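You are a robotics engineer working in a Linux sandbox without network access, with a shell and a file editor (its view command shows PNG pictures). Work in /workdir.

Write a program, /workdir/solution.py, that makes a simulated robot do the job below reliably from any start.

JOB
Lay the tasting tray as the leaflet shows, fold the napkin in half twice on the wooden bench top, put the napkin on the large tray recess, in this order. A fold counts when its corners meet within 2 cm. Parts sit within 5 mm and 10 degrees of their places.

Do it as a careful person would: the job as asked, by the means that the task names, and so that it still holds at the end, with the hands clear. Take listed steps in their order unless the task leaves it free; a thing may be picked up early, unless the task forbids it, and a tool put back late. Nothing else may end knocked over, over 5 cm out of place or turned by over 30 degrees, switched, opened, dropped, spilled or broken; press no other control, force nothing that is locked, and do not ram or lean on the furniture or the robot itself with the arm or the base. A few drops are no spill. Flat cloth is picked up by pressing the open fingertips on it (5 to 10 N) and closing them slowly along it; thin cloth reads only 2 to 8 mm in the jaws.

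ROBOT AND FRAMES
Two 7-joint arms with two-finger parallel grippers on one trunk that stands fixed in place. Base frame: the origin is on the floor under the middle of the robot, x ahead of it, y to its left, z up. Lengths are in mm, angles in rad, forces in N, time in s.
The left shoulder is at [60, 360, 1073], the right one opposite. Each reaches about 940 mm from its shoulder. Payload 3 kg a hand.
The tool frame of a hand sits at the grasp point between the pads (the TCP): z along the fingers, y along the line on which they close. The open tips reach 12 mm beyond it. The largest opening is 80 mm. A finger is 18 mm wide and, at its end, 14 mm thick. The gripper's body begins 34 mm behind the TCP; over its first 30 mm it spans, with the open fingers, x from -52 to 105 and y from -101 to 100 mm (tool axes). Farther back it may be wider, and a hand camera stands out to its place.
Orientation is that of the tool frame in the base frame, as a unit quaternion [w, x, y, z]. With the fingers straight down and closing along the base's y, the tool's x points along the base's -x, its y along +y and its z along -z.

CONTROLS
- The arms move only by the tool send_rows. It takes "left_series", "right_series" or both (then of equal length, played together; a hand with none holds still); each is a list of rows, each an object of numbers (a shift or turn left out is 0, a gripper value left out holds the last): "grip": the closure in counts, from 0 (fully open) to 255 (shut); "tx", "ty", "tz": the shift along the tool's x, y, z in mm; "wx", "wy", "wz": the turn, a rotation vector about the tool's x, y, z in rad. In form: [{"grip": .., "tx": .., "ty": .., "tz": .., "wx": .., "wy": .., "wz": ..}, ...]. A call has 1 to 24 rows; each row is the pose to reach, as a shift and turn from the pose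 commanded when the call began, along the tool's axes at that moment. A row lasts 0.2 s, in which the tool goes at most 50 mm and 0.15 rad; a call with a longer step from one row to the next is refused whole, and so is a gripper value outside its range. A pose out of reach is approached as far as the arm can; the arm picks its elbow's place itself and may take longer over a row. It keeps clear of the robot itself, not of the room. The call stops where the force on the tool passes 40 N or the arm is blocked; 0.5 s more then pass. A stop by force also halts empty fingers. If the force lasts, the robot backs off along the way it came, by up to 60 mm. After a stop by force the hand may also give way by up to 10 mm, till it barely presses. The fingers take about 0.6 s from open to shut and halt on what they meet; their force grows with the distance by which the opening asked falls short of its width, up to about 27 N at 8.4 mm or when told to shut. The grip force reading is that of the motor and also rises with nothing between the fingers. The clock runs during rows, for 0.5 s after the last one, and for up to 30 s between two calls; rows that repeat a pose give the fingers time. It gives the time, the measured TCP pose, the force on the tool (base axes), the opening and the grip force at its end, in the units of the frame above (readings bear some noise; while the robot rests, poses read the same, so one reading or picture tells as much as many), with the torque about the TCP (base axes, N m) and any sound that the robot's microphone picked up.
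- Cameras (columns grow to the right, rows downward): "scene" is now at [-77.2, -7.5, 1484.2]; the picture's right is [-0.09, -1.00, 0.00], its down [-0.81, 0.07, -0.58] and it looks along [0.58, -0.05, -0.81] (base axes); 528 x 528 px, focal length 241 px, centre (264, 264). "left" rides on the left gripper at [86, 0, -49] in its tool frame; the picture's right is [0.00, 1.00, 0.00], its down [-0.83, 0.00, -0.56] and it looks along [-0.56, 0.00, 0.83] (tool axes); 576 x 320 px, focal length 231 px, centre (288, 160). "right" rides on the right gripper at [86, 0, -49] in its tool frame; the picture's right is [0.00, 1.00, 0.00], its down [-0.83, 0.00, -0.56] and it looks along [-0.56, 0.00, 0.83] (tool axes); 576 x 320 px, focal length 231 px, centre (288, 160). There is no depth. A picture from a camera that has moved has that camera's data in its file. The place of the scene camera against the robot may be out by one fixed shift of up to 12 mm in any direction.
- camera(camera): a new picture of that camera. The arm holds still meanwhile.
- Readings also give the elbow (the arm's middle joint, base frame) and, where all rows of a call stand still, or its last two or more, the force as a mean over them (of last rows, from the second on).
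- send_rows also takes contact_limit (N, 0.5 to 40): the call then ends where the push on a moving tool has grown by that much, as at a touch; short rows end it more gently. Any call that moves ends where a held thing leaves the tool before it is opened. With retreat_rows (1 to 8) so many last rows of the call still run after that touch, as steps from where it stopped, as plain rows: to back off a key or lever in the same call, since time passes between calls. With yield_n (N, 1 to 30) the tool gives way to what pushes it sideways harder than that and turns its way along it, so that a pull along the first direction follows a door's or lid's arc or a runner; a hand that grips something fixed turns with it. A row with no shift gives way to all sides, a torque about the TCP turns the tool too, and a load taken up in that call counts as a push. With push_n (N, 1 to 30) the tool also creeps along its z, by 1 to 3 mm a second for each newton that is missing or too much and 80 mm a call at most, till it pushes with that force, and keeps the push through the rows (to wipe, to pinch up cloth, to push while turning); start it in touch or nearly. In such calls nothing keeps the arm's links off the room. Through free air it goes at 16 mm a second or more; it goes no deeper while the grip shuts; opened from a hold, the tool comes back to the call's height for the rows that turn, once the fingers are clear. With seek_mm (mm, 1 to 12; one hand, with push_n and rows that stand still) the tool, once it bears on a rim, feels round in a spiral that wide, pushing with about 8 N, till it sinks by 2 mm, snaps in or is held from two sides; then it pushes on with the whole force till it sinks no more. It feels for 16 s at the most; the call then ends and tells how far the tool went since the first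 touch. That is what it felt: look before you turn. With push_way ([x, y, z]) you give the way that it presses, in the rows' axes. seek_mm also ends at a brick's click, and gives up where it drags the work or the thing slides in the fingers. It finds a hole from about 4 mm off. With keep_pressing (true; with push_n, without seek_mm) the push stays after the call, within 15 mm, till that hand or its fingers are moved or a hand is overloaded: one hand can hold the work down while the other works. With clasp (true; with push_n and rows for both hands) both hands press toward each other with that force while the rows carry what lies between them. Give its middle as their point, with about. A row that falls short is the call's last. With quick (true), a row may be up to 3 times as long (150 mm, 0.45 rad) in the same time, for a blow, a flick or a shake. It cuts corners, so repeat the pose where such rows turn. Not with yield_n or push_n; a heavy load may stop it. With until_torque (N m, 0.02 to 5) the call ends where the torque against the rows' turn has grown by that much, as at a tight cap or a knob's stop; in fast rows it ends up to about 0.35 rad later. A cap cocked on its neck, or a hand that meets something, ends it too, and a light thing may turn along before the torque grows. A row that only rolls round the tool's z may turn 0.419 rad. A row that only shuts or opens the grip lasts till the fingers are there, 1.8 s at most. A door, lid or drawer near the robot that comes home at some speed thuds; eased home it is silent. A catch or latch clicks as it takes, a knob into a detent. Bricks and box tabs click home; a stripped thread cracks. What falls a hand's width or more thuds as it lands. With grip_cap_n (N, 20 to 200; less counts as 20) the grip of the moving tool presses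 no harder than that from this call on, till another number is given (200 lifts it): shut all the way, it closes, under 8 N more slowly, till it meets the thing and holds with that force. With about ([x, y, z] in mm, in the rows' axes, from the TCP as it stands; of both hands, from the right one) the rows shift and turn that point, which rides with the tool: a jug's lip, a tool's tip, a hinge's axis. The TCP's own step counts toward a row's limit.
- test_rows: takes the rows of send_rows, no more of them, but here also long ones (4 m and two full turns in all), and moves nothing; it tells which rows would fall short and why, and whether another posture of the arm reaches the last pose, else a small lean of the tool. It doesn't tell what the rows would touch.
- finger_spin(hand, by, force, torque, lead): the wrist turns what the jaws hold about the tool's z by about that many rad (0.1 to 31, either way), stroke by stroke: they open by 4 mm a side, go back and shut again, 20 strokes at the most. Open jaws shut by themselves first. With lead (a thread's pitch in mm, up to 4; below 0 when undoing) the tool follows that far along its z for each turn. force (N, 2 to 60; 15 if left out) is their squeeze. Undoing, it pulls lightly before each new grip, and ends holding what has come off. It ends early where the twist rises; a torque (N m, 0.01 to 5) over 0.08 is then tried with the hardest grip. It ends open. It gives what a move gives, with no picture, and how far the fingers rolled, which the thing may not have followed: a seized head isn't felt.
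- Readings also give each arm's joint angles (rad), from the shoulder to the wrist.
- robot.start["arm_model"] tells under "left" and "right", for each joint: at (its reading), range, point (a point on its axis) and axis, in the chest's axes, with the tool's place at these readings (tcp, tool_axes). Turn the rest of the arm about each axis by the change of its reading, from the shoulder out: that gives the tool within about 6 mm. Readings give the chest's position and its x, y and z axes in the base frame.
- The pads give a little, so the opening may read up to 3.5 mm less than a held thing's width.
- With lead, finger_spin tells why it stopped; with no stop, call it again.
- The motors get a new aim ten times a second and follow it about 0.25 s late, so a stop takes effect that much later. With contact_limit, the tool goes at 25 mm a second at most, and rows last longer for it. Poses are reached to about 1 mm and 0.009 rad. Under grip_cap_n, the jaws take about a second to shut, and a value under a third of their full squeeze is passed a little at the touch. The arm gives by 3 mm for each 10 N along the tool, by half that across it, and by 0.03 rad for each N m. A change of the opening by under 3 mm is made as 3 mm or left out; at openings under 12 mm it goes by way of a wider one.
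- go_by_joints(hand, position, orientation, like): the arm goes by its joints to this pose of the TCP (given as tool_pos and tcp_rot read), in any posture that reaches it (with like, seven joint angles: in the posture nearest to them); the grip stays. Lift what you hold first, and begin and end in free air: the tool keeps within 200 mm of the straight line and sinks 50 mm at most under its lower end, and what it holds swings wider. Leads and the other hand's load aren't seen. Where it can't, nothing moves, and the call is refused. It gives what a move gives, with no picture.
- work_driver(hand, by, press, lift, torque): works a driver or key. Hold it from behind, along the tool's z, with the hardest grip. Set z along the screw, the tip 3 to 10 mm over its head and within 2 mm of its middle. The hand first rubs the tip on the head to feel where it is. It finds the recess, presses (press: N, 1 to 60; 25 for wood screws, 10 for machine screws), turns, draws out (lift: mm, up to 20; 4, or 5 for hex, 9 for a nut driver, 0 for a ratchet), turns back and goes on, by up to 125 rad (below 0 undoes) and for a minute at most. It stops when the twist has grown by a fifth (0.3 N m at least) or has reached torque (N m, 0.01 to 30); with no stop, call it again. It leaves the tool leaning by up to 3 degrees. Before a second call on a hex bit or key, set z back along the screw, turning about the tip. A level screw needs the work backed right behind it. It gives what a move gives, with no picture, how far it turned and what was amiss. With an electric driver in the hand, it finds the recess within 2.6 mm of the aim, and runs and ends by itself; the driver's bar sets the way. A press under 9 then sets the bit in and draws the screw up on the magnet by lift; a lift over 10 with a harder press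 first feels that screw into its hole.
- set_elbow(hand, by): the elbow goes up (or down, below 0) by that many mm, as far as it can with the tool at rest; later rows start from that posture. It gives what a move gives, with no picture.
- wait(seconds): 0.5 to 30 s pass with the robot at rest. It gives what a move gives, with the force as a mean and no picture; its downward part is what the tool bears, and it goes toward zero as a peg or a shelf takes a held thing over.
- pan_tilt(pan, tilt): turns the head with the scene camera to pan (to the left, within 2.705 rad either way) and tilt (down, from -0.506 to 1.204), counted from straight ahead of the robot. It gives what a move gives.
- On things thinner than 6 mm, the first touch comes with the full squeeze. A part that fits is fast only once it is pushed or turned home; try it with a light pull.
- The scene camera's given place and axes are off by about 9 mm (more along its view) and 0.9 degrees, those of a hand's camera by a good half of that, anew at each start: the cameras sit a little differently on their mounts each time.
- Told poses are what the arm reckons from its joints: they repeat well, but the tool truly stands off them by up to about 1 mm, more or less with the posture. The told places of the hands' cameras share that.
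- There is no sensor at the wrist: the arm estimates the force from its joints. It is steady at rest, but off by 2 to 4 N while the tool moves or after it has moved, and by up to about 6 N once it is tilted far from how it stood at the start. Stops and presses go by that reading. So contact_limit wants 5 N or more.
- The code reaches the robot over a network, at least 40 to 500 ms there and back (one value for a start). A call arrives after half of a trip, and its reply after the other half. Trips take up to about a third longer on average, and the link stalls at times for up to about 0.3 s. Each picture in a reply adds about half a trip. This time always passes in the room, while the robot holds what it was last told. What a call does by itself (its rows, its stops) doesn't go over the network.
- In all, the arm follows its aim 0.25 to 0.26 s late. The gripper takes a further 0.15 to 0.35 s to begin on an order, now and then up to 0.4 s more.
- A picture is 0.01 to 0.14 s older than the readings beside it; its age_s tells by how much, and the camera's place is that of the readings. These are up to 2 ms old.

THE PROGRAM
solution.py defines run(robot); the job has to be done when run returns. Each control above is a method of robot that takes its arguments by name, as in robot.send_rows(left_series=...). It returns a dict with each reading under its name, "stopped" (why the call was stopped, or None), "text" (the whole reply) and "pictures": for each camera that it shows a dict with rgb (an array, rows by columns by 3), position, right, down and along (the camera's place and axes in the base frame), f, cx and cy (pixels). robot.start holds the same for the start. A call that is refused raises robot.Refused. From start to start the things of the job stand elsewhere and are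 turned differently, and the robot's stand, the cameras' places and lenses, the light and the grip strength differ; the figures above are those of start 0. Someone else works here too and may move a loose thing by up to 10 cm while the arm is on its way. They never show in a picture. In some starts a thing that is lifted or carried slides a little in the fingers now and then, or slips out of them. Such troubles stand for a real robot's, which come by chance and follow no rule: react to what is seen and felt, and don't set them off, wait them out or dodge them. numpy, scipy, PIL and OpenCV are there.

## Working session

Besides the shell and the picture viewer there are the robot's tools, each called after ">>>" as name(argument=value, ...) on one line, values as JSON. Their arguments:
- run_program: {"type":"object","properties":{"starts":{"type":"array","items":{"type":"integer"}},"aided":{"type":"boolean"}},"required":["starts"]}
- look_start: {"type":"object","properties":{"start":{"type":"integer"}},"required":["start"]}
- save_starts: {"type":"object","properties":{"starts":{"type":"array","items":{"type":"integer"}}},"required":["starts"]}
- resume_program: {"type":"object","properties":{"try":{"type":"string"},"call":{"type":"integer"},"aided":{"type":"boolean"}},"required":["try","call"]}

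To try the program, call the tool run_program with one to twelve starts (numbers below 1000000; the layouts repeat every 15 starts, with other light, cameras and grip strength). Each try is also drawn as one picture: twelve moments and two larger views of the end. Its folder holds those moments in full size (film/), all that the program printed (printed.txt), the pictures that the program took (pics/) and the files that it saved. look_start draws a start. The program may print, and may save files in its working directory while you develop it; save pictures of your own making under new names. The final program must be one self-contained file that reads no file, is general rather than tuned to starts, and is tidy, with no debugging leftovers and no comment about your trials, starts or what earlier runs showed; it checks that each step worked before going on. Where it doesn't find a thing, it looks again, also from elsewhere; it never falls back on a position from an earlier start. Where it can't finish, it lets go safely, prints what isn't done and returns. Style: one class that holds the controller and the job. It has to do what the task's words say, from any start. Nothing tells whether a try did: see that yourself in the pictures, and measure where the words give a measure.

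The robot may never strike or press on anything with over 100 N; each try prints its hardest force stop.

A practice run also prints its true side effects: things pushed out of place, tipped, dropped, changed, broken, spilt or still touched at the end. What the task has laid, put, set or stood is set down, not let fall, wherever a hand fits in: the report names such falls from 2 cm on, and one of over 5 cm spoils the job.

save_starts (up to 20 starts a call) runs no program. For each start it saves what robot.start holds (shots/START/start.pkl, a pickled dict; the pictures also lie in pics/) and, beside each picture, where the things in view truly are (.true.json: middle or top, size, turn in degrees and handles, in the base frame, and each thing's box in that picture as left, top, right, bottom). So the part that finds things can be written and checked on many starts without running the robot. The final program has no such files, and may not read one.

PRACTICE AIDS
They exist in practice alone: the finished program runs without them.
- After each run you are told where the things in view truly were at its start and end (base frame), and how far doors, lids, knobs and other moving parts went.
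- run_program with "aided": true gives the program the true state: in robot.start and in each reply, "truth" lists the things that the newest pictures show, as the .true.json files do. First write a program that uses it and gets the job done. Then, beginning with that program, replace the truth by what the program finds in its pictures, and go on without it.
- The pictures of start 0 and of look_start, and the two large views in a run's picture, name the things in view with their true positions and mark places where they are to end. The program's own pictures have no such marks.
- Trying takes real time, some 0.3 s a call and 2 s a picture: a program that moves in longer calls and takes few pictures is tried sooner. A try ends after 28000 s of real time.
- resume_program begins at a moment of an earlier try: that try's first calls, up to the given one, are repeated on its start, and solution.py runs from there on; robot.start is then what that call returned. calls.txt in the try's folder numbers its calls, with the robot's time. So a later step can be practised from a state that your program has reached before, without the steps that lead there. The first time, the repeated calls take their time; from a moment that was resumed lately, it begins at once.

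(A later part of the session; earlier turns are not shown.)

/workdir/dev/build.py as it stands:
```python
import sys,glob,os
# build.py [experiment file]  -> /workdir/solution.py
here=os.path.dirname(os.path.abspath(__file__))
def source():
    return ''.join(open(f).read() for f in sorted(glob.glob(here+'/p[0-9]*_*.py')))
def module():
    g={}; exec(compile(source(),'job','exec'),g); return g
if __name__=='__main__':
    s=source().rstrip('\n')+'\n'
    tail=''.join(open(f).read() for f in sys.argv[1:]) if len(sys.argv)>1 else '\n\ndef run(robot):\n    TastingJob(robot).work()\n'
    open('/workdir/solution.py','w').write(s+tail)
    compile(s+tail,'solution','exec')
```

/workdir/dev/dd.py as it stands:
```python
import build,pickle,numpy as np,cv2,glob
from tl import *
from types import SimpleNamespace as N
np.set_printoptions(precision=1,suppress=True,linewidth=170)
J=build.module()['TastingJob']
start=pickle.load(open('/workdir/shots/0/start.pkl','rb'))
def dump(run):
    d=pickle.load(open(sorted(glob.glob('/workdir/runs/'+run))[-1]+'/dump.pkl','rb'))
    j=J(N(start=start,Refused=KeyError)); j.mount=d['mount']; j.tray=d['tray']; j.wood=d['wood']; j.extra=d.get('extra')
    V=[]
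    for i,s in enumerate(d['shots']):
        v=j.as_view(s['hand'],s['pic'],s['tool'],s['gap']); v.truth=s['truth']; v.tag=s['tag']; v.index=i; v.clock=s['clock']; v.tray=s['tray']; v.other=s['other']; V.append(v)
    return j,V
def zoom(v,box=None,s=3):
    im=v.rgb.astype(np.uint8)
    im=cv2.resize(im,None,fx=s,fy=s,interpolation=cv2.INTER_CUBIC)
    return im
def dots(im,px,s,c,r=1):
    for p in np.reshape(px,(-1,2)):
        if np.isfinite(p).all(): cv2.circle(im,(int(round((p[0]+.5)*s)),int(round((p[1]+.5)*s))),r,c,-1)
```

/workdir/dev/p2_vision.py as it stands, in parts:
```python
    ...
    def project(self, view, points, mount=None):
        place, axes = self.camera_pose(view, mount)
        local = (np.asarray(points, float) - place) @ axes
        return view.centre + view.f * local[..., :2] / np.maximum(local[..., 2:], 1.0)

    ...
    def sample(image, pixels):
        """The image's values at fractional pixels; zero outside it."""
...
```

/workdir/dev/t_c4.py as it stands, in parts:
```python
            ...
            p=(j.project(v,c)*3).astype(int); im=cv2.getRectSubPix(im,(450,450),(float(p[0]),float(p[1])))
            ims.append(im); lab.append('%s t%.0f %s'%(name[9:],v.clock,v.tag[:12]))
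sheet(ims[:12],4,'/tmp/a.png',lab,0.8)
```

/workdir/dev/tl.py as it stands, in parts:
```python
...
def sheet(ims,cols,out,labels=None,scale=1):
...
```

```bash
cd /workdir/dev; sed -n 262,296p p7_fold.py; cat p6_cloth.py
```

```text
        yaw = self.heading(points[1] - points[0])
        insets = [next((extra for extra in range(0, 30, 2) if self.clear_of_others(point + side * extra * self.level(yaw), yaw) > 16),
                       30) for point, side in zip(points, (1, -1))]
        # The right wrist is at the end of its range here.
        if not self.pinch(30, left=(points[0] + insets[0] * self.level(yaw), (yaw,)),
                          right=(points[1] - insets[1] * self.level(yaw), (max(yaw, -90),))):
            raise self.Trouble("the pinch at the napkin's edge caught nothing")
        span, across = self.span() + slack, (insets[1] - insets[0]) / 2
        stances = (90, self.pitch_of("left")), (-90, self.pitch_of("right"))
        self.lift_clear(*self.HANDS)
        self.along([(130, height), (stations[0][0], height)], span, stances, across)
        self.call("wait", seconds=1.0)
        self.along(stations, span, stances, across, step=11)
        self.release(*self.HANDS, gap=20)

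    def turn_over(self, holds):
        """Lifts the napkin just behind its near edge and lays it out afresh, square on the lane and smooth."""
        self.lay_by_ridge(*holds, 320, [(-65, 170), (60, 170), (152, 150), (236, 48)])

    def first_fold(self, holds):
        """Lifts the napkin by its middle line, and lays the two halves that then hang side by side one upon the other."""
        self.lay_by_ridge(*holds, 200, [(-35, 70), (20, 45), (165, 24)])

    def notch(self, outline, way):
        """How far apart the tips of the layers lie at the corner that points this way, as far as the outline shows them."""
        return float(np.linalg.norm(np.subtract(*(outline.points[np.argmax(outline.points @ self.level(way + side))]
                                                  for side in (-31, 31)))))

    def strip_flaws(self, outline):
        """How far the two layers of the folded strip are shifted along the crease, how much wider than a half it is
        at its ends, and how far apart the tips of its open corners lie."""
        shape = self.rectangle(outline)
        yaw = self.wrap(shape.yaw - 90, 180)
        along, across = ((outline.points - shape.middle) @ self.turn("z", yaw)[:2, :2]).T
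        crease = (along > 0) & (np.abs(across) < 110)
    # ------------------------------------------------------------------ seeing the napkin

    def napkin_outline(self, view, height=2.0):
        """The napkin's outline on the bench, counter-clockwise at every millimetre, and which of its points
        are truly its rim rather than the picture's; or None."""
        low = np.array([480.0, self.tray[1] - 100])
        pixels = self.project(view, self.grid(low, low + [560, 900], 1.0, self.bench + height))
        seen = self.sample(view.clear, pixels) > 0.99
        cloth = (self.sample(self.likeness(view, "napkin"), pixels) > 0.5) & seen
        cloth = cv2.morphologyEx(cloth.astype(np.uint8), cv2.MORPH_OPEN, np.ones((3, 3), np.uint8))
        cloth = cv2.morphologyEx(cloth, cv2.MORPH_CLOSE, np.ones((5, 5), np.uint8))
        contours = cv2.findContours(cloth, cv2.RETR_EXTERNAL, cv2.CHAIN_APPROX_NONE)[0]
        contour = max(contours, key=cv2.contourArea, default=None)
        if contour is None or cv2.contourArea(contour) < 1500:
            return None
        cells = ndimage.gaussian_filter1d(contour[:, 0, ::-1].astype(float), 1.5, axis=0, mode="wrap")
        run = np.r_[0, np.cumsum(np.linalg.norm(np.diff(cells, axis=0), axis=1))]
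        cells = np.stack([np.interp(np.arange(run[-1]), run, column) for column in cells.T], -1)
        inner = ndimage.binary_erosion(seen, iterations=4)
        return Record(points=low + cells, sure=inner[tuple(np.round(cells).astype(int).T)],
                      area=cv2.contourArea(contour))

    def corner_at(self, outline, index, legs=(10, 45)):
        """The corner at an outline's point: its tip, the way into the cloth, its opening angle, and whether
        it is clean, that is square, sharp and in full view."""
        point = outline.points[index]
        sides = [np.take(outline.points, index + side * np.arange(*legs), 0, mode="wrap") for side in (-1, 1)]
        ways = self.unit([side[len(side) // 2:].mean(0) - side[:len(side) // 2].mean(0) for side in sides])
        opening = (self.heading(ways[0]) - self.heading(ways[1])) % 360
        inward = self.level(self.heading(ways[1]) + opening / 2)
        tip, blunt = point, np.inf
        if 40 < opening < 140:
            meeting = sides[0].mean(0) + ways[0] * np.linalg.solve(ways.T, sides[1].mean(0) - sides[0].mean(0))[0]
            blunt = np.linalg.norm(outline.points - meeting, axis=1).min()
            tip = meeting if blunt < 8 else point
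        sure = bool(np.take(outline.sure, index + np.arange(-25, 26), mode="wrap").all())
        return Record(tip=tip, inward=inward, opening=opening, index=index, sure=sure, blunt=blunt,
                      clean=sure and blunt < 8 and 64 < opening < 116)

    def farthest_corner(self, outline, way):
        return self.corner_at(outline, int(np.argmax(outline.points @ np.asarray(way, float)[:2])))

    def corners(self, outline):
        """All corners that stand out from an outline."""
        ahead, behind = (np.roll(outline.points, shift, 0) - outline.points for shift in (-22, 22))
        sharpness = np.where(ahead[:, 0] * behind[:, 1] > ahead[:, 1] * behind[:, 0],
                             np.linalg.norm(ahead + behind, axis=1), 0)
        peaks = (sharpness == ndimage.maximum_filter1d(sharpness, 35, mode="wrap")) & (sharpness > 16)
        return [self.corner_at(outline, int(index)) for index in np.flatnonzero(peaks)]

    def crookedness(self, outline, first, last):
        """How far a stretch of an outline strays from the straight line between its ends."""
        points = np.take(outline.points, np.arange(min(first, last), max(first, last) + 1), 0, mode="wrap")
        return float(np.abs((points - points[0]) @ self.level(self.heading(points[-1] - points[0]) + 90)).max())

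    def rectangle(self, outline):
        """The rectangle round an outline: its middle, its short and long side, the heading of the long one,
        and the share of it that is cloth."""
        middle, sides, angle = cv2.minAreaRect(outline.points.astype(np.float32))
        return Record(middle=np.array(middle), short=min(sides), long=max(sides), fill=outline.area / np.prod(sides),
                      yaw=angle + 90 * (sides[1] > sides[0]))

    def hanging_shape(self):
        """Points that the lower part of the napkin fills as it hangs from the left hand. The right hand looks at it
        from three sides, from so low that nothing on the bench is behind it."""
        top = self.pose("left")[0]
        axes = [np.arange(*span, 3.0) for span in (top[0] + [-135, 135], top[1] + [-135, 135], (self.bench + 125, top[2] - 110))]
        cells = np.stack(np.meshgrid(*axes, indexing="ij"), -1)
        votes = np.zeros(cells.shape[:3], int)
        self.set_gap("right", 80)
        for yaw in (112, 52, 82):
            view = self.look_at("right", self.over_bench(top, 220), 280, yaw, 70, (0, -8))
            if view is not None:
                pixels = self.project(view, cells)
                cloth = self.sample(cv2.dilate(self.likeness(view, "napkin"), np.ones((3, 3))), pixels) > 0.4
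                votes += np.where(cloth, 1, -3) * (self.sample(view.clear, pixels) > 0.99)
        labels, count = ndimage.label(votes >= 2, np.ones((3, 3, 3)))
        sizes = np.bincount(labels.ravel())[1:]
        if not count or sizes.max() < 300:
            raise self.Trouble("the napkin is not seen to hang from the fingers")
        return cells[labels == 1 + np.argmax(sizes)]

    # ------------------------------------------------------------------ handling cloth

    BODY_HEIGHT = 19.0
    PINCH_DEPTH = 18.0
    PINCH_GAP = 44.0
    ONE_LAYER = 2.7

    def level(self, yaw):
        return self.turn("z", yaw)[:2, 0]

    def over_bench(self, point, height):
        return np.r_[point[:2], self.bench + height]

    def reaching(self, hand, place, yaw, pitch=0.0):
        """A pose with the fingers down, leaning away from the shoulder as far as it takes to get there,
        and raised if the hand would then touch the bench or its body the tray."""
        place = np.array(place, float)
        outward = (place - self.forward(hand, self.joints(hand))[2][1]) * [1, 1, 0]
        for angle in (0, 8, -8, 16, 24, 32, 42, 50):
            rot = self.turn(np.cross(outward, self.UP), angle) @ self.facing(yaw, pitch)
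            if self.posture(hand, place + 6 * self.unit(outward), rot) is not None:
                break
        depth = max(self.hand_depth(rot, 0.0) + 3, self.hand_depth(rot, 0.0, slice(2)) + self.BODY_HEIGHT)
        return np.r_[place[:2], max(place[2], self.bench + depth)], rot

    def pinching_pose(self, hand, point, yaws, gap, floor=0.0):
        """A pose within reach that has both fingertips on the bench around a point, or None. It is the most upright
        one that closes most nearly the way of the first yaw."""
        for pitch, yaw in sorted(itertools.product((0, 7, -7, 14, -14, 22, -22, -30, -35), yaws),
                                 key=lambda pair: abs(pair[0]) + abs(self.wrap(pair[1] - yaws[0], 180))):
            rot = self.facing(yaw, pitch)
            place = self.over_bench(point, floor + self.hand_depth(rot, gap, slice(2, None))) - rot[:, 2] * [8, 8, 0]
            if not self.crowds(hand, place, rot) and all(
                    self.posture(hand, place + shift, rot) is not None for shift in ([3, 0, -6], [0, 0, 60])):
                return place, rot
        return None

    def has_cloth(self, hand):
        return 0.6 < self.gap(hand) < 16 and self.state[hand + "_grasp_force"] > 3

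    def touch_down(self, poses):
        """Lowers hands to poses that have their fingertips on the bench, till they feel it."""
        if not self.follow({hand: [(place + 18 * self.UP, rot)] for hand, (place, rot) in poses.items()}, step=12):
            raise self.Trouble("a hand was stopped on its way to the napkin")
        self.follow({hand: [(place - 6 * self.UP, rot)] for hand, (place, rot) in poses.items()}, step=1.6, contact_limit=6)

    def bear_on(self, gap, floor=0.0, **aims):
        """Sets open fingertips on the cloth. A hand's aim is a point and the yaws that it may take."""
        poses = {hand: self.pinching_pose(hand, *aim, gap, floor) for hand, aim in aims.items()}
        if None in poses.values():
            raise self.Trouble("the napkin is out of reach")
        for hand, (place, rot) in poses.items():
            self.set_gap(hand, gap)
            if not self.travel(hand, place + 50 * self.UP, rot):
                raise self.Trouble("a hand was stopped on its way to the napkin")
        self.touch_down(poses)

    def rise(self, *hands, by=50.0):
        self.follow({hand: [(self.pose(hand)[0] + by * self.UP, self.pose(hand)[1])] for hand in hands}, step=by / 4 + 1)

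    def pinch(self, gap=PINCH_GAP, **aims):
        """Presses open fingertips on the cloth, closes them slowly and tells whether they all hold it."""
        self.bear_on(gap, **aims)
        rows = [{}] * 2 + [{"grip": self.counts(g)} for g in np.linspace(gap, 0, int(gap / 6) + 1)]
        self.call("send_rows", **{hand + "_series": rows for hand in aims}, push_n=7)
        missed = [hand for hand in aims if not self.has_cloth(hand)]
        if missed:
            self.release(*missed)
        return not missed

    def unpinch(self, hand, gap, floor):
        """Opens the fingers slowly while they press on what is below, which smooths out the ridge that they held."""
        place, rot = self.pose(hand)
        self.touch_down({hand: (self.over_bench(place, floor + self.hand_depth(rot, 2.0, slice(2, None))), rot)})
        rows = [{}] * 3 + [{"grip": self.counts(g)} for g in np.linspace(8, gap, 8)] + [{}] * 2
        self.call("send_rows", **{hand + "_series": rows}, push_n=6)
        self.rise(hand)

    def shove(self, hand, point, yaw, goal, turn, floor=0.0):
        """Slides the napkin as a whole under two fingertips, so that a point of it gets to a goal, and turns it."""
        self.bear_on(80, floor, **{hand: (point, (yaw,))})
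        (place, rot), middle = self.pose(hand), np.r_[point, 0]
        path = [(middle + share * np.r_[goal - point, 0] + spin @ (place - middle), spin @ rot)
                for share in np.linspace(0, 1, 2 + int(abs(turn) / 30))[1:] for spin in [self.turn("z", share * turn)]]
        done = self.follow({hand: path}, step=8, swing=0.05, push_n=5)
        self.rise(hand)
        if not done:
            raise self.Trouble("the hand that slid the napkin was stopped")

    def aim_at(self, corner, turns, deeper=0.0):
        """The aim for a pinch whose ridge runs from a point of the outline into the cloth."""
        return corner.tip + (self.PINCH_DEPTH + deeper) * corner.inward, self.heading(corner.inward) + np.array(turns)

    def release(self, *hands, gap=30.0):
        self.call("send_rows", **{hand + "_series": [{"grip": self.counts(max(g, self.gap(hand)))}
                                                     for g in np.linspace(10, gap, 4)] for hand in hands})
        self.rise(*hands)

    def shed(self, *hands):
        """Lets go of cloth that may be draped round a finger, and rises so far that it slides off."""
        self.release(*hands, gap=70)
        self.rise(*hands, by=130)

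    def pitch_of(self, hand):
        return self.heading(-self.pose(hand)[1][2, ::-2])

    def yaw_of(self, hand):
        """The hand's yaw, counted on through the range that its wrist turns through."""
        (place, rot), angles = self.pose(hand), self.joints(hand)
        rough = self.heading(place - self.forward(hand, angles)[2][1]) + np.degrees(angles[6]) * self.WRIST_SENSE[hand]
        return rough + self.wrap(self.heading(rot[:, 1]) - 90 - rough)

    def catch_tip(self):
        """The right hand takes the lowest tip of the napkin that hangs from the left one."""
        for bite in (12, 18, 25):
            shape = self.hanging_shape()
            above = shape[:, 2].min() - self.bench - 215
            if above > 35:
                self.line("left", self.pose("left")[0] - above * self.UP, step=12)
                self.call("wait", seconds=1.0)
                shape = self.hanging_shape()
            lowest = shape[shape[:, 2] < shape[:, 2].min() + 4]
            lowest = lowest[np.argmin(np.linalg.norm(lowest - lowest.mean(0), axis=1))]
            near = shape[(np.abs(shape[:, 2] - lowest[2] - bite) < 7) & (np.linalg.norm(shape - lowest, axis=1) < bite + 22)]
            point = np.r_[near[:, :2].mean(0), lowest[2] + bite]
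            above = shape[(shape[:, 2] > point[2]) & (shape[:, 2] < point[2] + 70)][::3]
            poses = [(point + 3 * rot[:, 2], rot) for rot in (self.facing(yaw, 100) for yaw in (70, 85, 58, 100))]
            poses.sort(key=lambda pose: -min(self.clearance(*pose, 80, above), 8) // 4)
            place, rot = next((pose for pose in poses if self.posture("right", *pose) is not None), poses[0])
            dip = min(35, place[2] - self.bench - self.hand_depth(rot) - 8) * self.UP
            way = [(place - 130 * rot[:, 2] * [1, 1, 0] - dip, rot), (place - 15 * rot[:, 2] * [1, 1, 0] - dip, rot)]
            if self.follow({"right": way}, step=25) and self.line("right", place, rot, step=8):
                self.set_gap("right", 0, rows=6)
                if self.has_cloth("right"):
                    return
                self.set_gap("right", 80)
            self.follow({"right": way[::-1]}, step=25)
        raise self.Trouble("the hanging tip of the napkin was not caught")

    def span(self):
        return float(np.linalg.norm(self.pose("left")[0] - self.pose("right")[0]))

    def stretch(self, most):
        """Takes the left hand away from the right one till the napkin is taut, eases it, and returns the span."""
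        (left, rot), right = self.pose("left"), self.pose("right")[0]
        way = self.unit(left - right)
        self.line("left", right + most * way, rot, step=4, contact_limit=6)
        self.line("left", self.pose("left")[0] - 10 * way, rot, step=10)
        return self.span()

    def lead(self, step=18.0, **paths):
        """Takes hands that hold cloth through stations (point, height, yaw and, if wanted, pitch),
        and sees that they still hold it."""
        done = self.follow({hand: [self.reaching(hand, self.over_bench(point, height), *turns)
                                   for point, height, *turns in path] for hand, path in paths.items()}, step=step)
        if not all(self.has_cloth(hand) for hand in paths):
            raise self.Trouble("the napkin slipped out of the fingers")
        if not done:
            raise self.Trouble("a hand that held the napkin was stopped")

    def lead_pair(self, stations, heading, span, stances, step=18.0):
        """Takes both hands abreast through stations (middle, height). On the way to the first one they swing round
        to this heading and span, and each to its stance: how far it is turned inward, and its pitch."""
        left, right = (self.pose(hand)[0] for hand in self.HANDS)
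        last = np.r_[(left + right)[:2] / 2, np.linalg.norm((left - right)[:2]), left[2] - self.bench, right[2] - self.bench,
                     self.wrap(self.heading(left - right) - 90), [self.yaw_of(hand) for hand in self.HANDS],
                     [self.pitch_of(hand) for hand in self.HANDS]]
        (left_splay, left_pitch), (right_splay, right_pitch) = stances
        paths = {hand: [] for hand in self.HANDS}
        for middle, height in stations:
            goal = np.r_[middle, span, height, height, heading, heading - left_splay, heading + right_splay,
                         left_pitch, right_pitch]
            for values in np.linspace(last, goal, 2 + int(np.abs(goal - last)[5:].max() / 20))[1:]:
                for index, hand in enumerate(self.HANDS):
                    point = values[:2] + (0.5 - index) * values[2] * self.level(values[5] + 90)
                    paths[hand].append((point, *values[[3 + index, 6 + index, 8 + index]]))
            last = goal
        self.lead(step, **paths)

    def lift_clear(self, *hands, height=60.0):
        """Takes hands that have pinched cloth straight up from the bench."""
        places = {hand: self.pose(hand)[0] for hand in hands}
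        self.follow({hand: [(self.over_bench(place, max(height, place[2] - self.bench)), self.pose(hand)[1])]
                     for hand, place in places.items()}, step=12)

    def see_corner(self, near):
        """A close look at the corner that points towards the robot."""
        self.set_gap("left", 80)
        for _ in range(2):
            view = self.look_at("left", self.over_bench(near, 0), 230, 0, -15, (0, 10, 20, 30, 40))
            outline = view and self.napkin_outline(view)
            if not outline:
                break
            corner = self.farthest_corner(outline, [-1, 0])
            if corner.sure:
                return corner
            near = corner.tip
        raise self.Trouble("the napkin's corner is not where it was laid")

    def take_corner(self, near):
        """The left hand pinches the corner that is expected at a place."""
        for deeper in (0, 4):
            corner = self.see_corner(near)
            near = corner.tip
            if self.pinch(left=self.aim_at(corner, (0, -25), deeper)):
                return
        raise self.Trouble("the pinch at a corner caught nothing")
```

```bash
cd /workdir/dev; cat sv.py; cat mv2.py; sed -n '/LAID/,$p' ../runs/057_start31/log.txt | tail -62 | cut -c1-200; ls ../runs/057_start31/pics | tail -12
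```

```text
import sys,glob
from dd import *
# sv.py RUNPREFIX cols scale tag... : top views (ortho) with true corners, of the pictures whose tag holds one of the words
def top(j,v,s=1.0,box=None):
    x0,x1,y0,y1=box or (530,950,j.tray[1]+170,j.tray[1]+650)
    xs=x1-(np.arange(int((x1-x0)*s))+.5)/s; ys=y1-(np.arange(int((y1-y0)*s))+.5)/s
    X=np.stack(np.broadcast_arrays(xs[:,None],ys[None,:],j.bench+2),-1)
    im=j.sample(v.rgb,j.project(v,X)); im=np.clip(im*(200/np.percentile(v.rgb[...,0],85)),0,255).astype(np.uint8)
    P=lambda p:(int((y1-p[1])*s),int((x1-p[0])*s))
    for t in v.truth:
        if t['name']=='napkin':
            for k,c in enumerate(t['own_corners']):
                col=(255,0,0) if c[2]<760 else (255,255,0)
                cv2.circle(im,P(c),3,col,1); cv2.putText(im,'%d'%k,P(np.array(c)+[3,-3,0]),0,0.45,col)
    return im
if __name__=='__main__':
    ims=[];lab=[]
    for d in sorted(glob.glob('/workdir/runs/'+sys.argv[1]+'*'),key=lambda s:int(s.split('start')[-1].split('_')[0])):
        name=d.split('/')[-1]; j,V=dump(name)
        for v in V:
            if any(k in v.tag or k==str(v.index) for k in sys.argv[4:]):
                ims.append(top(j,v,float(sys.argv[3]))); lab.append('%s %d t%.0f %s %s'%(name[9:],v.index,v.clock,v.hand[0],v.tag[:18]))
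    sheet(ims,int(sys.argv[2]),'/tmp/a.png',lab,1); print(len(ims))
import sys,re
from sv import *
# mv2.py RUN cols scale regex: the survey picture before each log line that matches
ims=[];lab=[]
for d in sorted(glob.glob('/workdir/runs/'+sys.argv[1]+'*'),key=lambda s:int(s.split('start')[-1].split('_')[0])):
    name=d.split('/')[-1]; T=[float(l.split()[0]) for l in open(d+'/log.txt') if re.search(sys.argv[4],l)][:int(sys.argv[5]) if len(sys.argv)>5 else 99]
    if not T: continue
    j,V=dump(name); o=pickle.load(open(d+'/dump.pkl','rb'))['more']['lane'].origin; last=None
    for t in T:
        v=[v for v in V if v.clock<=t+.6 and v.hand=='left'][-1]
        C=np.array([x['own_corners'] for x in v.truth if x['name']=='napkin'])
        if last is not None and C.shape==last.shape and np.abs(C-last).max()<2: continue
        last=C; ims.append(top(j,v,float(sys.argv[3]),(520,920,o[1]-210,o[1]+210))); lab.append('%s t%.0f'%(name[9:],v.clock))
sheet(ims,int(sys.argv[2]),'/tmp/a.png',lab,1); print(len(ims))
1139 elbow r [ 1.1  1.  -0.7] [ 0.9  0.9 -0.4]
1157 corner [545. 359.] -42 open 94 blunt 2 True True c3@3
1157 corner [561.  54.] 48 open 101 blunt 0 True True c2@4
1157 MARK middles None 204,150,11 207,-152,3 11,-163,3 -3,149,1
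1157 corner [545. 359.] -42 open 94 blunt 2 True True c3@3
1157 corner [561.  54.] 48 open 101 blunt 0 True True c2@4
1157 MARK hem [[36, 126], [50, -139]] 204,150,11 207,-152,3 11,-163,3 -3,149,1
1173 touch [(np.float64(2.8), 1.1), (np.float64(2.7), 0.2)]
1177 pinch l y-87 p-0 gap 1.8 c3@37; r y-87 p-0 gap 1.8 c2@36;
1189 SNAP hang -50,156,45 -43,-158,52 -90,-148,312 -65,156,280
1190 elbow r [ 1.8  0.5 -1.2] [ 1.8  0.5 -1.2]
1195 elbow r [ 1.7  0.7 -1. ] [ 1.5  0.6 -0.8]
1200 elbow r [ 1.   1.  -0.6] [ 0.8  0.9 -0.3]
1218 corner [541. 361.] -44 open 98 blunt 1 True True c0@5
1218 corner [548.  46.] 50 open 87 blunt 3 True True c1@1
1218 MARK middles [[147, 128], [153, -135]] -13,149,-2 -1,-166,0 219,-151,5 224,158,3
1230 elbow r [ 0.9  1.1 -0.5] [ 0.8  1.  -0.4]
1236 touch [(np.float64(2.7), 0.4), (np.float64(2.1), -0.2)]
1238 pinch l y-89 p-0 gap 1.7 c3@69; r y-89 p-0 gap 1.8 c2@60;
1248 SNAP hang -36,160,46 -29,-155,42 -19,-146,43 -27,151,53
1249 elbow r [ 1.4  0.5 -0.7] [ 1.4  0.5 -0.7]
1254 elbow r [ 1.2  0.8 -0.5] [ 1.2  0.8 -0.5]
1262 elbow r [ 0.9  1.2 -0.4] [ 0.8  1.2 -0.3]
1274 MARK folded 311 True 319x157 fill 0.96 [ 6 15] 25,162,3 27,-155,4 29,-149,3 40,163,1
1274 MARK flaws [ 6.7 -0.7  5.7] True
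1274 STEP second_fold
1282 touch [(np.float64(3.3), -0.3)]
1294 touch [(np.float64(3.2), 1.2)]
1307 MARK strip 1.4 len 290 over 18 sides 78 77 292,80,3 -17,78,-5 -12,77,-3 295,66,1
1313 MARK tail 20 292,80,3 -17,78,-5 -12,77,-3 295,66,1
1327 MARK far [293.5  80.2] gap 2.2 292,80,3 223,78,53 219,76,50 295,66,1
1334 SNAP f2 291,71,2 293,73,8 286,71,6 294,57,1
1334 MARK f2 released [ 6  7  8 14 17 17] 293,79,2 295,81,8 288,80,6 296,65,1
1344 elbow l [-0.1  1.2  0.4] [-0.   1.2  0.2]
1352 MARK square [-79. 264.] 3 162x159 [ 5  6  8 15 17 18]
1352 MARK f2 done seen 3 [ 5  6  8 15 17 18] 293,80,2 296,82,6 288,82,5 297,66,1
1355 MARK folded 155 True 159x158 fill 0.96 [ 5  6  8 15 17 18] 291,72,2 294,74,6 286,73,5 295,58,1
1364 touch [(np.float64(4.1), 0.0)]
1376 MARK square [-167.  235.] -0 162x158 [ 5  7  8 14 18 18]
1376 STEP carry_napkin
1385 elbow r [ 1.   1.1 -0.7] [ 0.9  1.  -0.5]
1387 elbow r [ 0.9  1.2 -0.4] [ 0.9  1.2 -0.4]
1391 touch [(np.float64(6.2), 1.5)]
1395 pinch r y-91 p-0 gap 1.8 c2@154;
1396 elbow r [ 0.9  1.3 -0.4] [ 0.9  1.3 -0.4]
1399 elbow r [ 0.9  1.2 -0.4] [ 0.9  1.2 -0.4]
1404 elbow r [ 0.8  1.2 -0.4] [ 0.7  1.2 -0.3]
1415 touch [(np.float64(2.4), 0.2)]
1426 MARK square [-5.  1.] -13 164x164 [ 5 14 17 29 30 35]
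1426 MARK folded 155 True 164x164 fill 0.94 [ 5 14 17 29 30 35] 234,-173,11 232,-171,15 222,-199,12 248,-175,10
1433 touch [(np.float64(3.4), 1.7)]
1438 MARK square [ 3. -1.] -1 165x165 [ 5 14 17 29 29 35]
1438 MARK folded 155 True 165x165 fill 0.93 [ 5 14 17 29 29 35] 221,-188,11 219,-187,15 215,-216,13 235,-187,10
1438 MARK centred notch 2 [ 5 14 17 29 29 35]
1444 seated raspberry True [ 0.7 -0.6  2.1] 0.82 err [-1.1 -1.2 -0.2] yaw -1 tilt 0/0
1444 seated lemon True [ 1.5 -0.3 -0.1] 0.83 err [-0.5 -0.9 -1.3] yaw 0 tilt 0/3
1444 seated pistachio True [ 0.3 -0.1 -0.2] 0.76 err [-0.7 -0.8 -1.5] yaw -0 tilt 0/0
1444 seated chocolate True [ 0.6  0.1 -0.1] 0.76 err [-0.3 -1.7 -1.3] yaw 0 tilt 0/1
1444 seated inner fork True [-0.5  1.5  0.2] 0.58 err [ 0.1 -0.5 -1.4] yaw 1 tilt 0/1
1444 seated outer fork True [ 2.2  1.  -1.6] 0.57 err [ 1.4 -1.2 -2.8] yaw 1 tilt 0/0
1444 seated card True [0.5 1.2 1.1] 0.58 err [ 0.  -0.3  0.1] yaw 0 tilt 0/1
1452 MARK final [3. 4. 4.] [ 5 14 17 29 29 35]
800_right.json
800_right.png
816_right.json
816_right.png
825_right.json
825_right.png
827_right.json
827_right.png
829_right.json
829_right.png
833_left.json
833_left.png
```

```bash
cd /workdir/dev; cat e_log.py e_cloth.py e_6.py
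```

```text
import pickle, traceback, time, os
np.set_printoptions(precision=1, suppress=True, linewidth=170)
class Dev(TastingJob):
    out = None
    def log(self, *a):
        if Dev.out is None: Dev.out = open('log.txt', 'w')
        print('%.0f' % self.state['clock'], *a, file=Dev.out, flush=True)
    def shoot(self, hand):
        o = self.robot.camera(camera=hand)
        v = self.as_view(hand, o['pictures'][hand], self.pose(hand), self.gap(hand))
        v.truth = o.get('truth', [])
        self.last_truth = v.truth
        self.shots = getattr(self, 'shots', [])
        import inspect
        tag = '/'.join(f.function for f in inspect.stack()[1:5] if f.function not in ('look_at', 'wrapped', 'run', '<listcomp>', '<module>', '_run_code', '_run_module_as_main'))
        v.index = len(self.shots)
        self.shots.append(dict(hand=hand, pic=o['pictures'][hand], tool=v.tool, gap=v.gap, truth=v.truth, tag=tag, clock=self.state['clock'],
                               tray=None if self.tray is None else self.tray.copy(), other=self.pose('left' if hand == 'right' else 'right')))
        nap = [t for t in v.truth if t['name'] == 'napkin']
        if nap and getattr(self, 'show_napkin', False): self.log('   shot', v.index, hand, tag, np.array(nap[0]['own_corners']).astype(int).tolist(), nap[0]['lies_open'])
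        return v
    def call(self, control, **a):
        ok = super().call(control, **a)
        if not ok: self.log('  STOP', self.state['stopped'][:70].replace('the force on the tool','F').replace('stopped in ','').replace('changed by as much as','chg'), 'z', [(round(float(self.pose(h)[0][2]),1), self.state[h+'_force']) for h in self.HANDS if h+'_series' in a])
        extra = [x for x in self.state['text'].split('\n') if not x.startswith(('left', 'right', 'chest', 'head', 'clock', 'stopped'))]
        extra = [x for x in extra if x.strip() and 'stops so far' not in x and 'picture' not in x]
        if extra: self.log('  TEXT', str(extra)[:160])
        return ok
    def truth_of(self, part):
        key = {'cake': 'petit', 'fork': 'fork'}.get(part.kind, 'card')
        c = part.place + (27 * part.rot[:, 0] if part.kind == 'fork' else -5.5 * part.rot[:, 2] if part.kind == 'card' else 0)
        T = [t for t in self.last_truth if key in t['name']]
        if not T: return ''
        t = min(T, key=lambda t: np.linalg.norm(t['centre'] - c))
        return 'err %s yaw %.0f tilt %s/%.0f' % (c - t['centre'], self.wrap(self.heading(part.rot[:, 0]) - t['yaw'] - 90, 90), t['tilt'], np.degrees(np.arccos(min(1, part.rot[2, 2]))))
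    def inspect(self, slot):
        p = super().inspect(slot); self.log('inspect', slot, p.place, '%.2f' % p.support, self.truth_of(p)); return p
    def search_for(self, slot):
        self.log('search', slot); super().search_for(slot)
    def pick(self, slot, hand, plan):
        ok = super().pick(slot, hand, plan)
        self.log('pick', slot, hand, ok, 'cost %.1f' % plan.cost, plan.hold[0], 'pitch %.0f' % np.degrees(np.arcsin(plan.hold[1][2, 0])), 'lean', plan.lean, 'gap', self.gap(hand), self.state[hand + '_grasp_force']); return ok
    def put_down(self, slot, hand, plan, relay):
        h = plan.hold[0].copy()
        try: r = super().put_down(slot, hand, plan, relay)
        except self.Trouble as e: self.log('TROUBLE', e); raise
        if np.abs(h - plan.hold[0]).max() > 1: self.log('  HOLD changed', slot, h, plan.hold[0])
        return r
    def route(self, slot, hand, hold, place, rot):
        t = time.process_time(); w = super().route(slot, hand, hold, place, rot)
        top = max(p[2] for p, _ in w) - self.bench - hold[0][2] - self.STANCE[self.loose[slot].kind]
        self.log('  route', slot, len(w), 'top %.0f' % top, 'HIGH' if top > 45 else '', 'cpu %.1f' % (time.process_time() - t)); return w
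    def carry(self, slot, hand, hold, place, rot):
        try: super().carry(slot, hand, hold, place, rot)
        finally:
            if 'truth' in self.robot.start:
                self.shoot(hand); self.log('  carried', slot, self.gap(hand), self.truth_of(self.held_part(hand, self.loose[slot], hold)))
    def set_gap(self, hand, gap, rows=1, **k):
        if gap == 14 and self.lane is None and 'truth' in self.robot.start:
            self.shoot(hand); t=[t for t in self.last_truth if 'card' in t['name']]
            if t: self.log('  card before release', self.to_tray(t[0]['centre']), t[0]['tilt'], self.to_tray(self.pose(hand)[0]))
        return super().set_gap(hand, gap, rows, **k)
    def follow(self, paths, **k):
        ok = super().follow(paths, **k)
        if not ok and not self.state['stopped']: self.log('  SHORT', {h: (self.pose(h)[0], p[-1][0], self.joints(h)) for h, p in paths.items()})
        return ok
    def measure_seated(self, slot, views):
        part, ok = super().measure_seated(slot, views)
        self.log('seated', slot, ok, part.place - self.seat(slot).place, '%.2f' % part.support, self.truth_of(part)); return part, ok
    def dump(self):
        pickle.dump(dict(shots=getattr(self, 'shots', []), mount=self.mount, tray=self.tray, wood=self.wood, laid=self.laid, extra=getattr(self, 'extra', None), model=self.model, more=getattr(self, 'more', {})), open('dump.pkl', 'wb'))


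class Cl(Dev):
    show_napkin = False
    def note(self, t): self.log('NOTE', t)
    def own(self):
        nap = [t for t in getattr(self, 'last_truth', []) if t['name'] == 'napkin']
        return np.array(nap[0]['own_corners'], float) if nap else None
    def held_corner(self, hand):
        C = self.own()
        if C is None: return ''
        d = np.linalg.norm(C - self.pose(hand)[0], axis=1); k = np.argsort(d)
        return 'c%d@%.0f' % (k[0], d[k[0]]) + (' c%d@%.0f' % (k[1], d[k[1]]) if d[k[1]] < 70 else '')
    def snap(self, tag):
        if 'truth' not in self.robot.start and not getattr(self, 'aided', False): return
        o = self.robot.camera(camera='scene')
        self.more = getattr(self, 'more', {}); self.scenes = getattr(self, 'scenes', [])
        self.scenes.append((tag, self.state['clock'], o['pictures']['scene'], o.get('truth', [])))
        if any(t['name'] == 'napkin' for t in o.get('truth', [])): self.last_truth = o['truth']
        self.extra = self.scenes
        self.log('SNAP', tag, self.corner_list())
    def pinch(self, *a, **aims):
        ok = super().pinch(*a, **aims)
        for hand in aims:
            self.shoot(hand)
        self.log('pinch', *['%s y%.0f p%.0f gap %.1f %s;' % (h[0], self.yaw_of(h), np.degrees(np.arcsin(-self.pose(h)[1][2, 0])), self.gap(h), self.held_corner(h)) for h in aims])
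        return ok
    def touch_down(self, poses):
        super().touch_down(poses)
        self.log('touch', [(round(self.pose(h)[0][2] - p[2], 1), self.state[h + '_force'][2]) for h, (p, R) in poses.items()])
    def farthest_corner(self, o, way):
        c = super().farthest_corner(o, way); C = self.own()
        t = '' if C is None else 'c%d@%.0f' % (np.argmin(np.linalg.norm(C[:, :2] - c.tip, axis=1)), np.linalg.norm(C[:, :2] - c.tip, axis=1).min())
        self.log('corner', c.tip.round(), '%.0f open %.0f blunt %.0f' % (self.heading(c.inward), c.opening, c.blunt), c.sure, c.clean, t); return c
    def hanging_shape(self):
        S = super().hanging_shape(); C = self.own(); p = S[S[:, 2] < S[:, 2].min() + 4].mean(0); top = self.pose('left')[0]
        self.log('hangs', (p - top).round(), '' if C is None else (C[np.argsort(C[:, 2])[:2]] - p).round().tolist()); return S
    def catch_tip(self):
        super().catch_tip(); self.shoot('right')
        self.log('caught', self.gap('right'), 'y%.0f' % self.yaw_of('right'), self.held_corner('right'))
    def stretch(self, most):
        a = self.span(); s = super().stretch(most); self.log('stretch %.0f -> %.0f of %.0f' % (a, s, most)); return s
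    def survey_bench(self):
        super().survey_bench(); self.log('lane', self.lane.origin, '%.1f' % self.lane.yaw); self.more = dict(getattr(self, 'more', {}), lane=self.lane)
    def call(self, control, **a):
        if 'contact_limit' in a and self.lane is not None:
            ok = TastingJob.call(self, control, **a)
            if not ok and 'passed its limit' in self.state['stopped']: self.log('  STOP 40', self.state['stopped'][:60])
            return ok
        q = self.joints(a['hand']) if control == 'set_elbow' else None
        ok = super().call(control, **a)
        if q is not None: self.log('elbow', a['hand'][0], q[:3], self.joints(a['hand'])[:3])
        if control == 'wait' and self.lane is not None: self.snap('hang')
        return ok
    def corner_list(self, lane=None):
        C = self.own()
        if C is None: return ''
        return ' '.join('%d,%d,%d' % tuple(c) for c in np.c_[self.on_lane(C[:, :2], lane), C[:, 2] - 740].round().astype(int))
    def pairs(self, n):
        C = self.own()
        return '' if C is None else np.sort(np.linalg.norm(C[:, None] - C, axis=-1)[np.triu_indices(4, 1)])[:n].round().astype(int)
    def is_folded(self, o, long):
        r = self.rectangle(o); ok = super().is_folded(o, long)
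        self.log('MARK folded', int(long), ok, '%.0fx%.0f fill %.2f' % (r.long, r.short, r.fill), self.pairs(2 if long > 200 else 6), self.corner_list()); return ok
    def final(self):
        self.take_turn('left'); self.set_gap('left', 80)
        v = self.look_at('left', self.from_tray((0, 102, 0)), 330, 0, 0, (0, 10, 20, 30))
        t = [t for t in v.truth if t['name'] == 'napkin']
        if t: self.log('MARK final', (self.to_tray(t[0]['centre']) - [0, 102.3, 0]).round(), self.pairs(6))
    def middle_holds(self, o, leeway):
        m = super().middle_holds(o, leeway)
        self.log('MARK middles', m and self.on_lane(np.array(m[0])).round().astype(int).tolist(), self.corner_list()); return m
    def hem_holds(self, o):
        m = super().hem_holds(o)
        self.log('MARK hem', m and self.on_lane(np.array(m[0])).round().astype(int).tolist(), self.corner_list()); return m
    def spread_napkin(self, o):
        self.log('MARK spread', self.on_lane(o[0]).round()); super().spread_napkin(o)
    def fetch_napkin(self, o):
        self.log('MARK fetch'); super().fetch_napkin(o)
    def tail_of(self, strip):
        t = super().tail_of(strip); self.log('MARK tail %.0f' % t, self.corner_list(strip)); return t
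    def centre_napkin(self):
        r = super().centre_napkin(); self.log('MARK centred notch %.0f' % r, self.pairs(6)); return r
    def survey_napkin(self, along):
        if self.state['clock'] > self.CAP: raise KeyboardInterrupt
        return super().survey_napkin(along)
    CAP = 1700
    def is_neat_strip(self, o, leeway):
        ok = super().is_neat_strip(o, leeway)
        if self.rectangle(o).short < 185: self.log('MARK flaws', self.strip_flaws(o), ok)
        return ok
    def draw_tail(self, hand):
        self.log('STEP draw_tail', hand); super().draw_tail(hand)
    def second_fold(self, *a):
        self.log('STEP second_fold'); r = super().second_fold(*a); self.log('MARK f2 done seen %.0f' % r, self.pairs(6), self.corner_list(self.strip)); return r
    def flatten_corner(self, *a):
        self.snap('f2'); self.log('MARK f2 released', self.pairs(6), self.corner_list(self.strip)); super().flatten_corner(*a)
    def strip_at_brink(self):
        s = self.strip = super().strip_at_brink(); self.log('MARK strip', '%.1f len %.0f over %.0f sides %.0f %.0f' % (s.yaw, s.length, s.overhang, s.side, s.far_side), self.corner_list(s)); return s
    def far_corner(self, o, s):
        n = super().far_corner(o, s)
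        if self.has_cloth('left'): self.log('MARK far', n, 'gap', self.gap('left'), self.corner_list(s))
        return n
    def carry_napkin(self, *a):
        self.log('STEP carry_napkin'); return super().carry_napkin(*a)
    def square_at(self, *a):
        o = super().square_at(*a); r = self.rectangle(o)
        self.log('MARK square', (self.to_tray(np.r_[r.middle, 0])[:2] - [0, 102.3]).round(), '%.0f %.0fx%.0f' % (self.wrap(r.yaw - self.tray[3], 90), r.long, r.short), self.pairs(6)); return o
    def see_corner(self, near):
        c = super().see_corner(near); C = self.own()
        if C is not None:
            k = np.argsort(np.linalg.norm(C[:, :2] - c.tip, axis=1))[:2]; F = self.turn('z', self.heading(c.inward))[:2, :2]
            self.log('MARK tips', self.on_lane(c.tip).round(), 'open %.0f' % c.opening, *['c%d %s z%.0f' % (i, ((C[i, :2] - c.tip) @ F).round().astype(int), C[i, 2] - 740) for i in k])
        return c


def run(robot):
    j = Cl(robot)
    try:
        j.lay_tray(j.calibrate())
    except Exception:
        j.log(traceback.format_exc())
    try:
        j.log('MARK LAID')
        j.CAP = j.state['clock'] + 1000
        j.do_napkin()
        j.check_tray()
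        j.final()
    except BaseException:
        j.log(traceback.format_exc())
    try: j.hands_clear()
    except Exception: j.log(traceback.format_exc())
    j.dump()
```

```bash
cd /workdir/dev; cat dd.py; cat > cv1.py <<'EOF'
import sys,glob
from dd import *
# cv1.py RUN cols scale starts tagword which: ortho view round the folded napkin
def near(j,v,s=2.0,half=115):
    t=[t for t in v.truth if t['name']=='napkin'][0]; c=np.array(t['centre']); z=np.mean([k[2] for k in t['own_corners']])
    xs=c[0]+half-(np.arange(int(2*half*s))+.5)/s; ys=c[1]+half-(np.arange(int(2*half*s))+.5)/s
    X=np.stack(np.broadcast_arrays(xs[:,None],ys[None,:],z),-1)
    im=j.sample(v.rgb,j.project(v,X)); g=im[int(half*s*.5):int(half*s*1.5),int(half*s*.5):int(half*s*1.5)].mean((0,1))
    im=np.clip((im/g.mean()-1)*float(sys.argv[7] if len(sys.argv)>7 else 2)*128+128,0,255).astype(np.uint8)
    P=lambda p:(int((c[1]+half-p[1])*s),int((c[0]+half-p[0])*s))
    for k,q in enumerate(t['own_corners']):
        cv2.circle(im,P(q),2,(255,0,0),1); cv2.putText(im,'%d'%k,P(np.array(q)+[3,-3,0]),0,0.4,(255,0,0))
    return im
if __name__=='__main__':
    ims=[];lab=[]
    for st in sys.argv[4].split(','):
        name='%s_start%s'%(sys.argv[1],st); j,V=dump(name)
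        L=[v for v in V if sys.argv[5] in v.tag]
        for i in sys.argv[6].split(','):
            v=L[int(i)]; ims.append(near(j,v,float(sys.argv[3]))); lab.append('%s t%.0f %s'%(st,v.clock,v.tag[:24]))
    sheet(ims,int(sys.argv[2]),'/tmp/a.png',lab,1)
EOF
python3 cv1.py 057 3 2 30,31,32,34,39,42 centre_napkin 0
```

```text
import build,pickle,numpy as np,cv2,glob
from tl import *
from types import SimpleNamespace as N
np.set_printoptions(precision=1,suppress=True,linewidth=170)
J=build.module()['TastingJob']
start=pickle.load(open('/workdir/shots/0/start.pkl','rb'))
def dump(run):
    d=pickle.load(open(sorted(glob.glob('/workdir/runs/'+run))[-1]+'/dump.pkl','rb'))
    j=J(N(start=start,Refused=KeyError)); j.mount=d['mount']; j.tray=d['tray']; j.wood=d['wood']; j.extra=d.get('extra')
    V=[]
    for i,s in enumerate(d['shots']):
        v=j.as_view(s['hand'],s['pic'],s['tool'],s['gap']); v.truth=s['truth']; v.tag=s['tag']; v.index=i; v.clock=s['clock']; v.tray=s['tray']; v.other=s['other']; V.append(v)
    return j,V
def zoom(v,box=None,s=3):
    im=v.rgb.astype(np.uint8)
    im=cv2.resize(im,None,fx=s,fy=s,interpolation=cv2.INTER_CUBIC)
    return im
def dots(im,px,s,c,r=1):
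    for p in np.reshape(px,(-1,2)):
        if np.isfinite(p).all(): cv2.circle(im,(int(round((p[0]+.5)*s)),int(round((p[1]+.5)*s))),r,c,-1)
```

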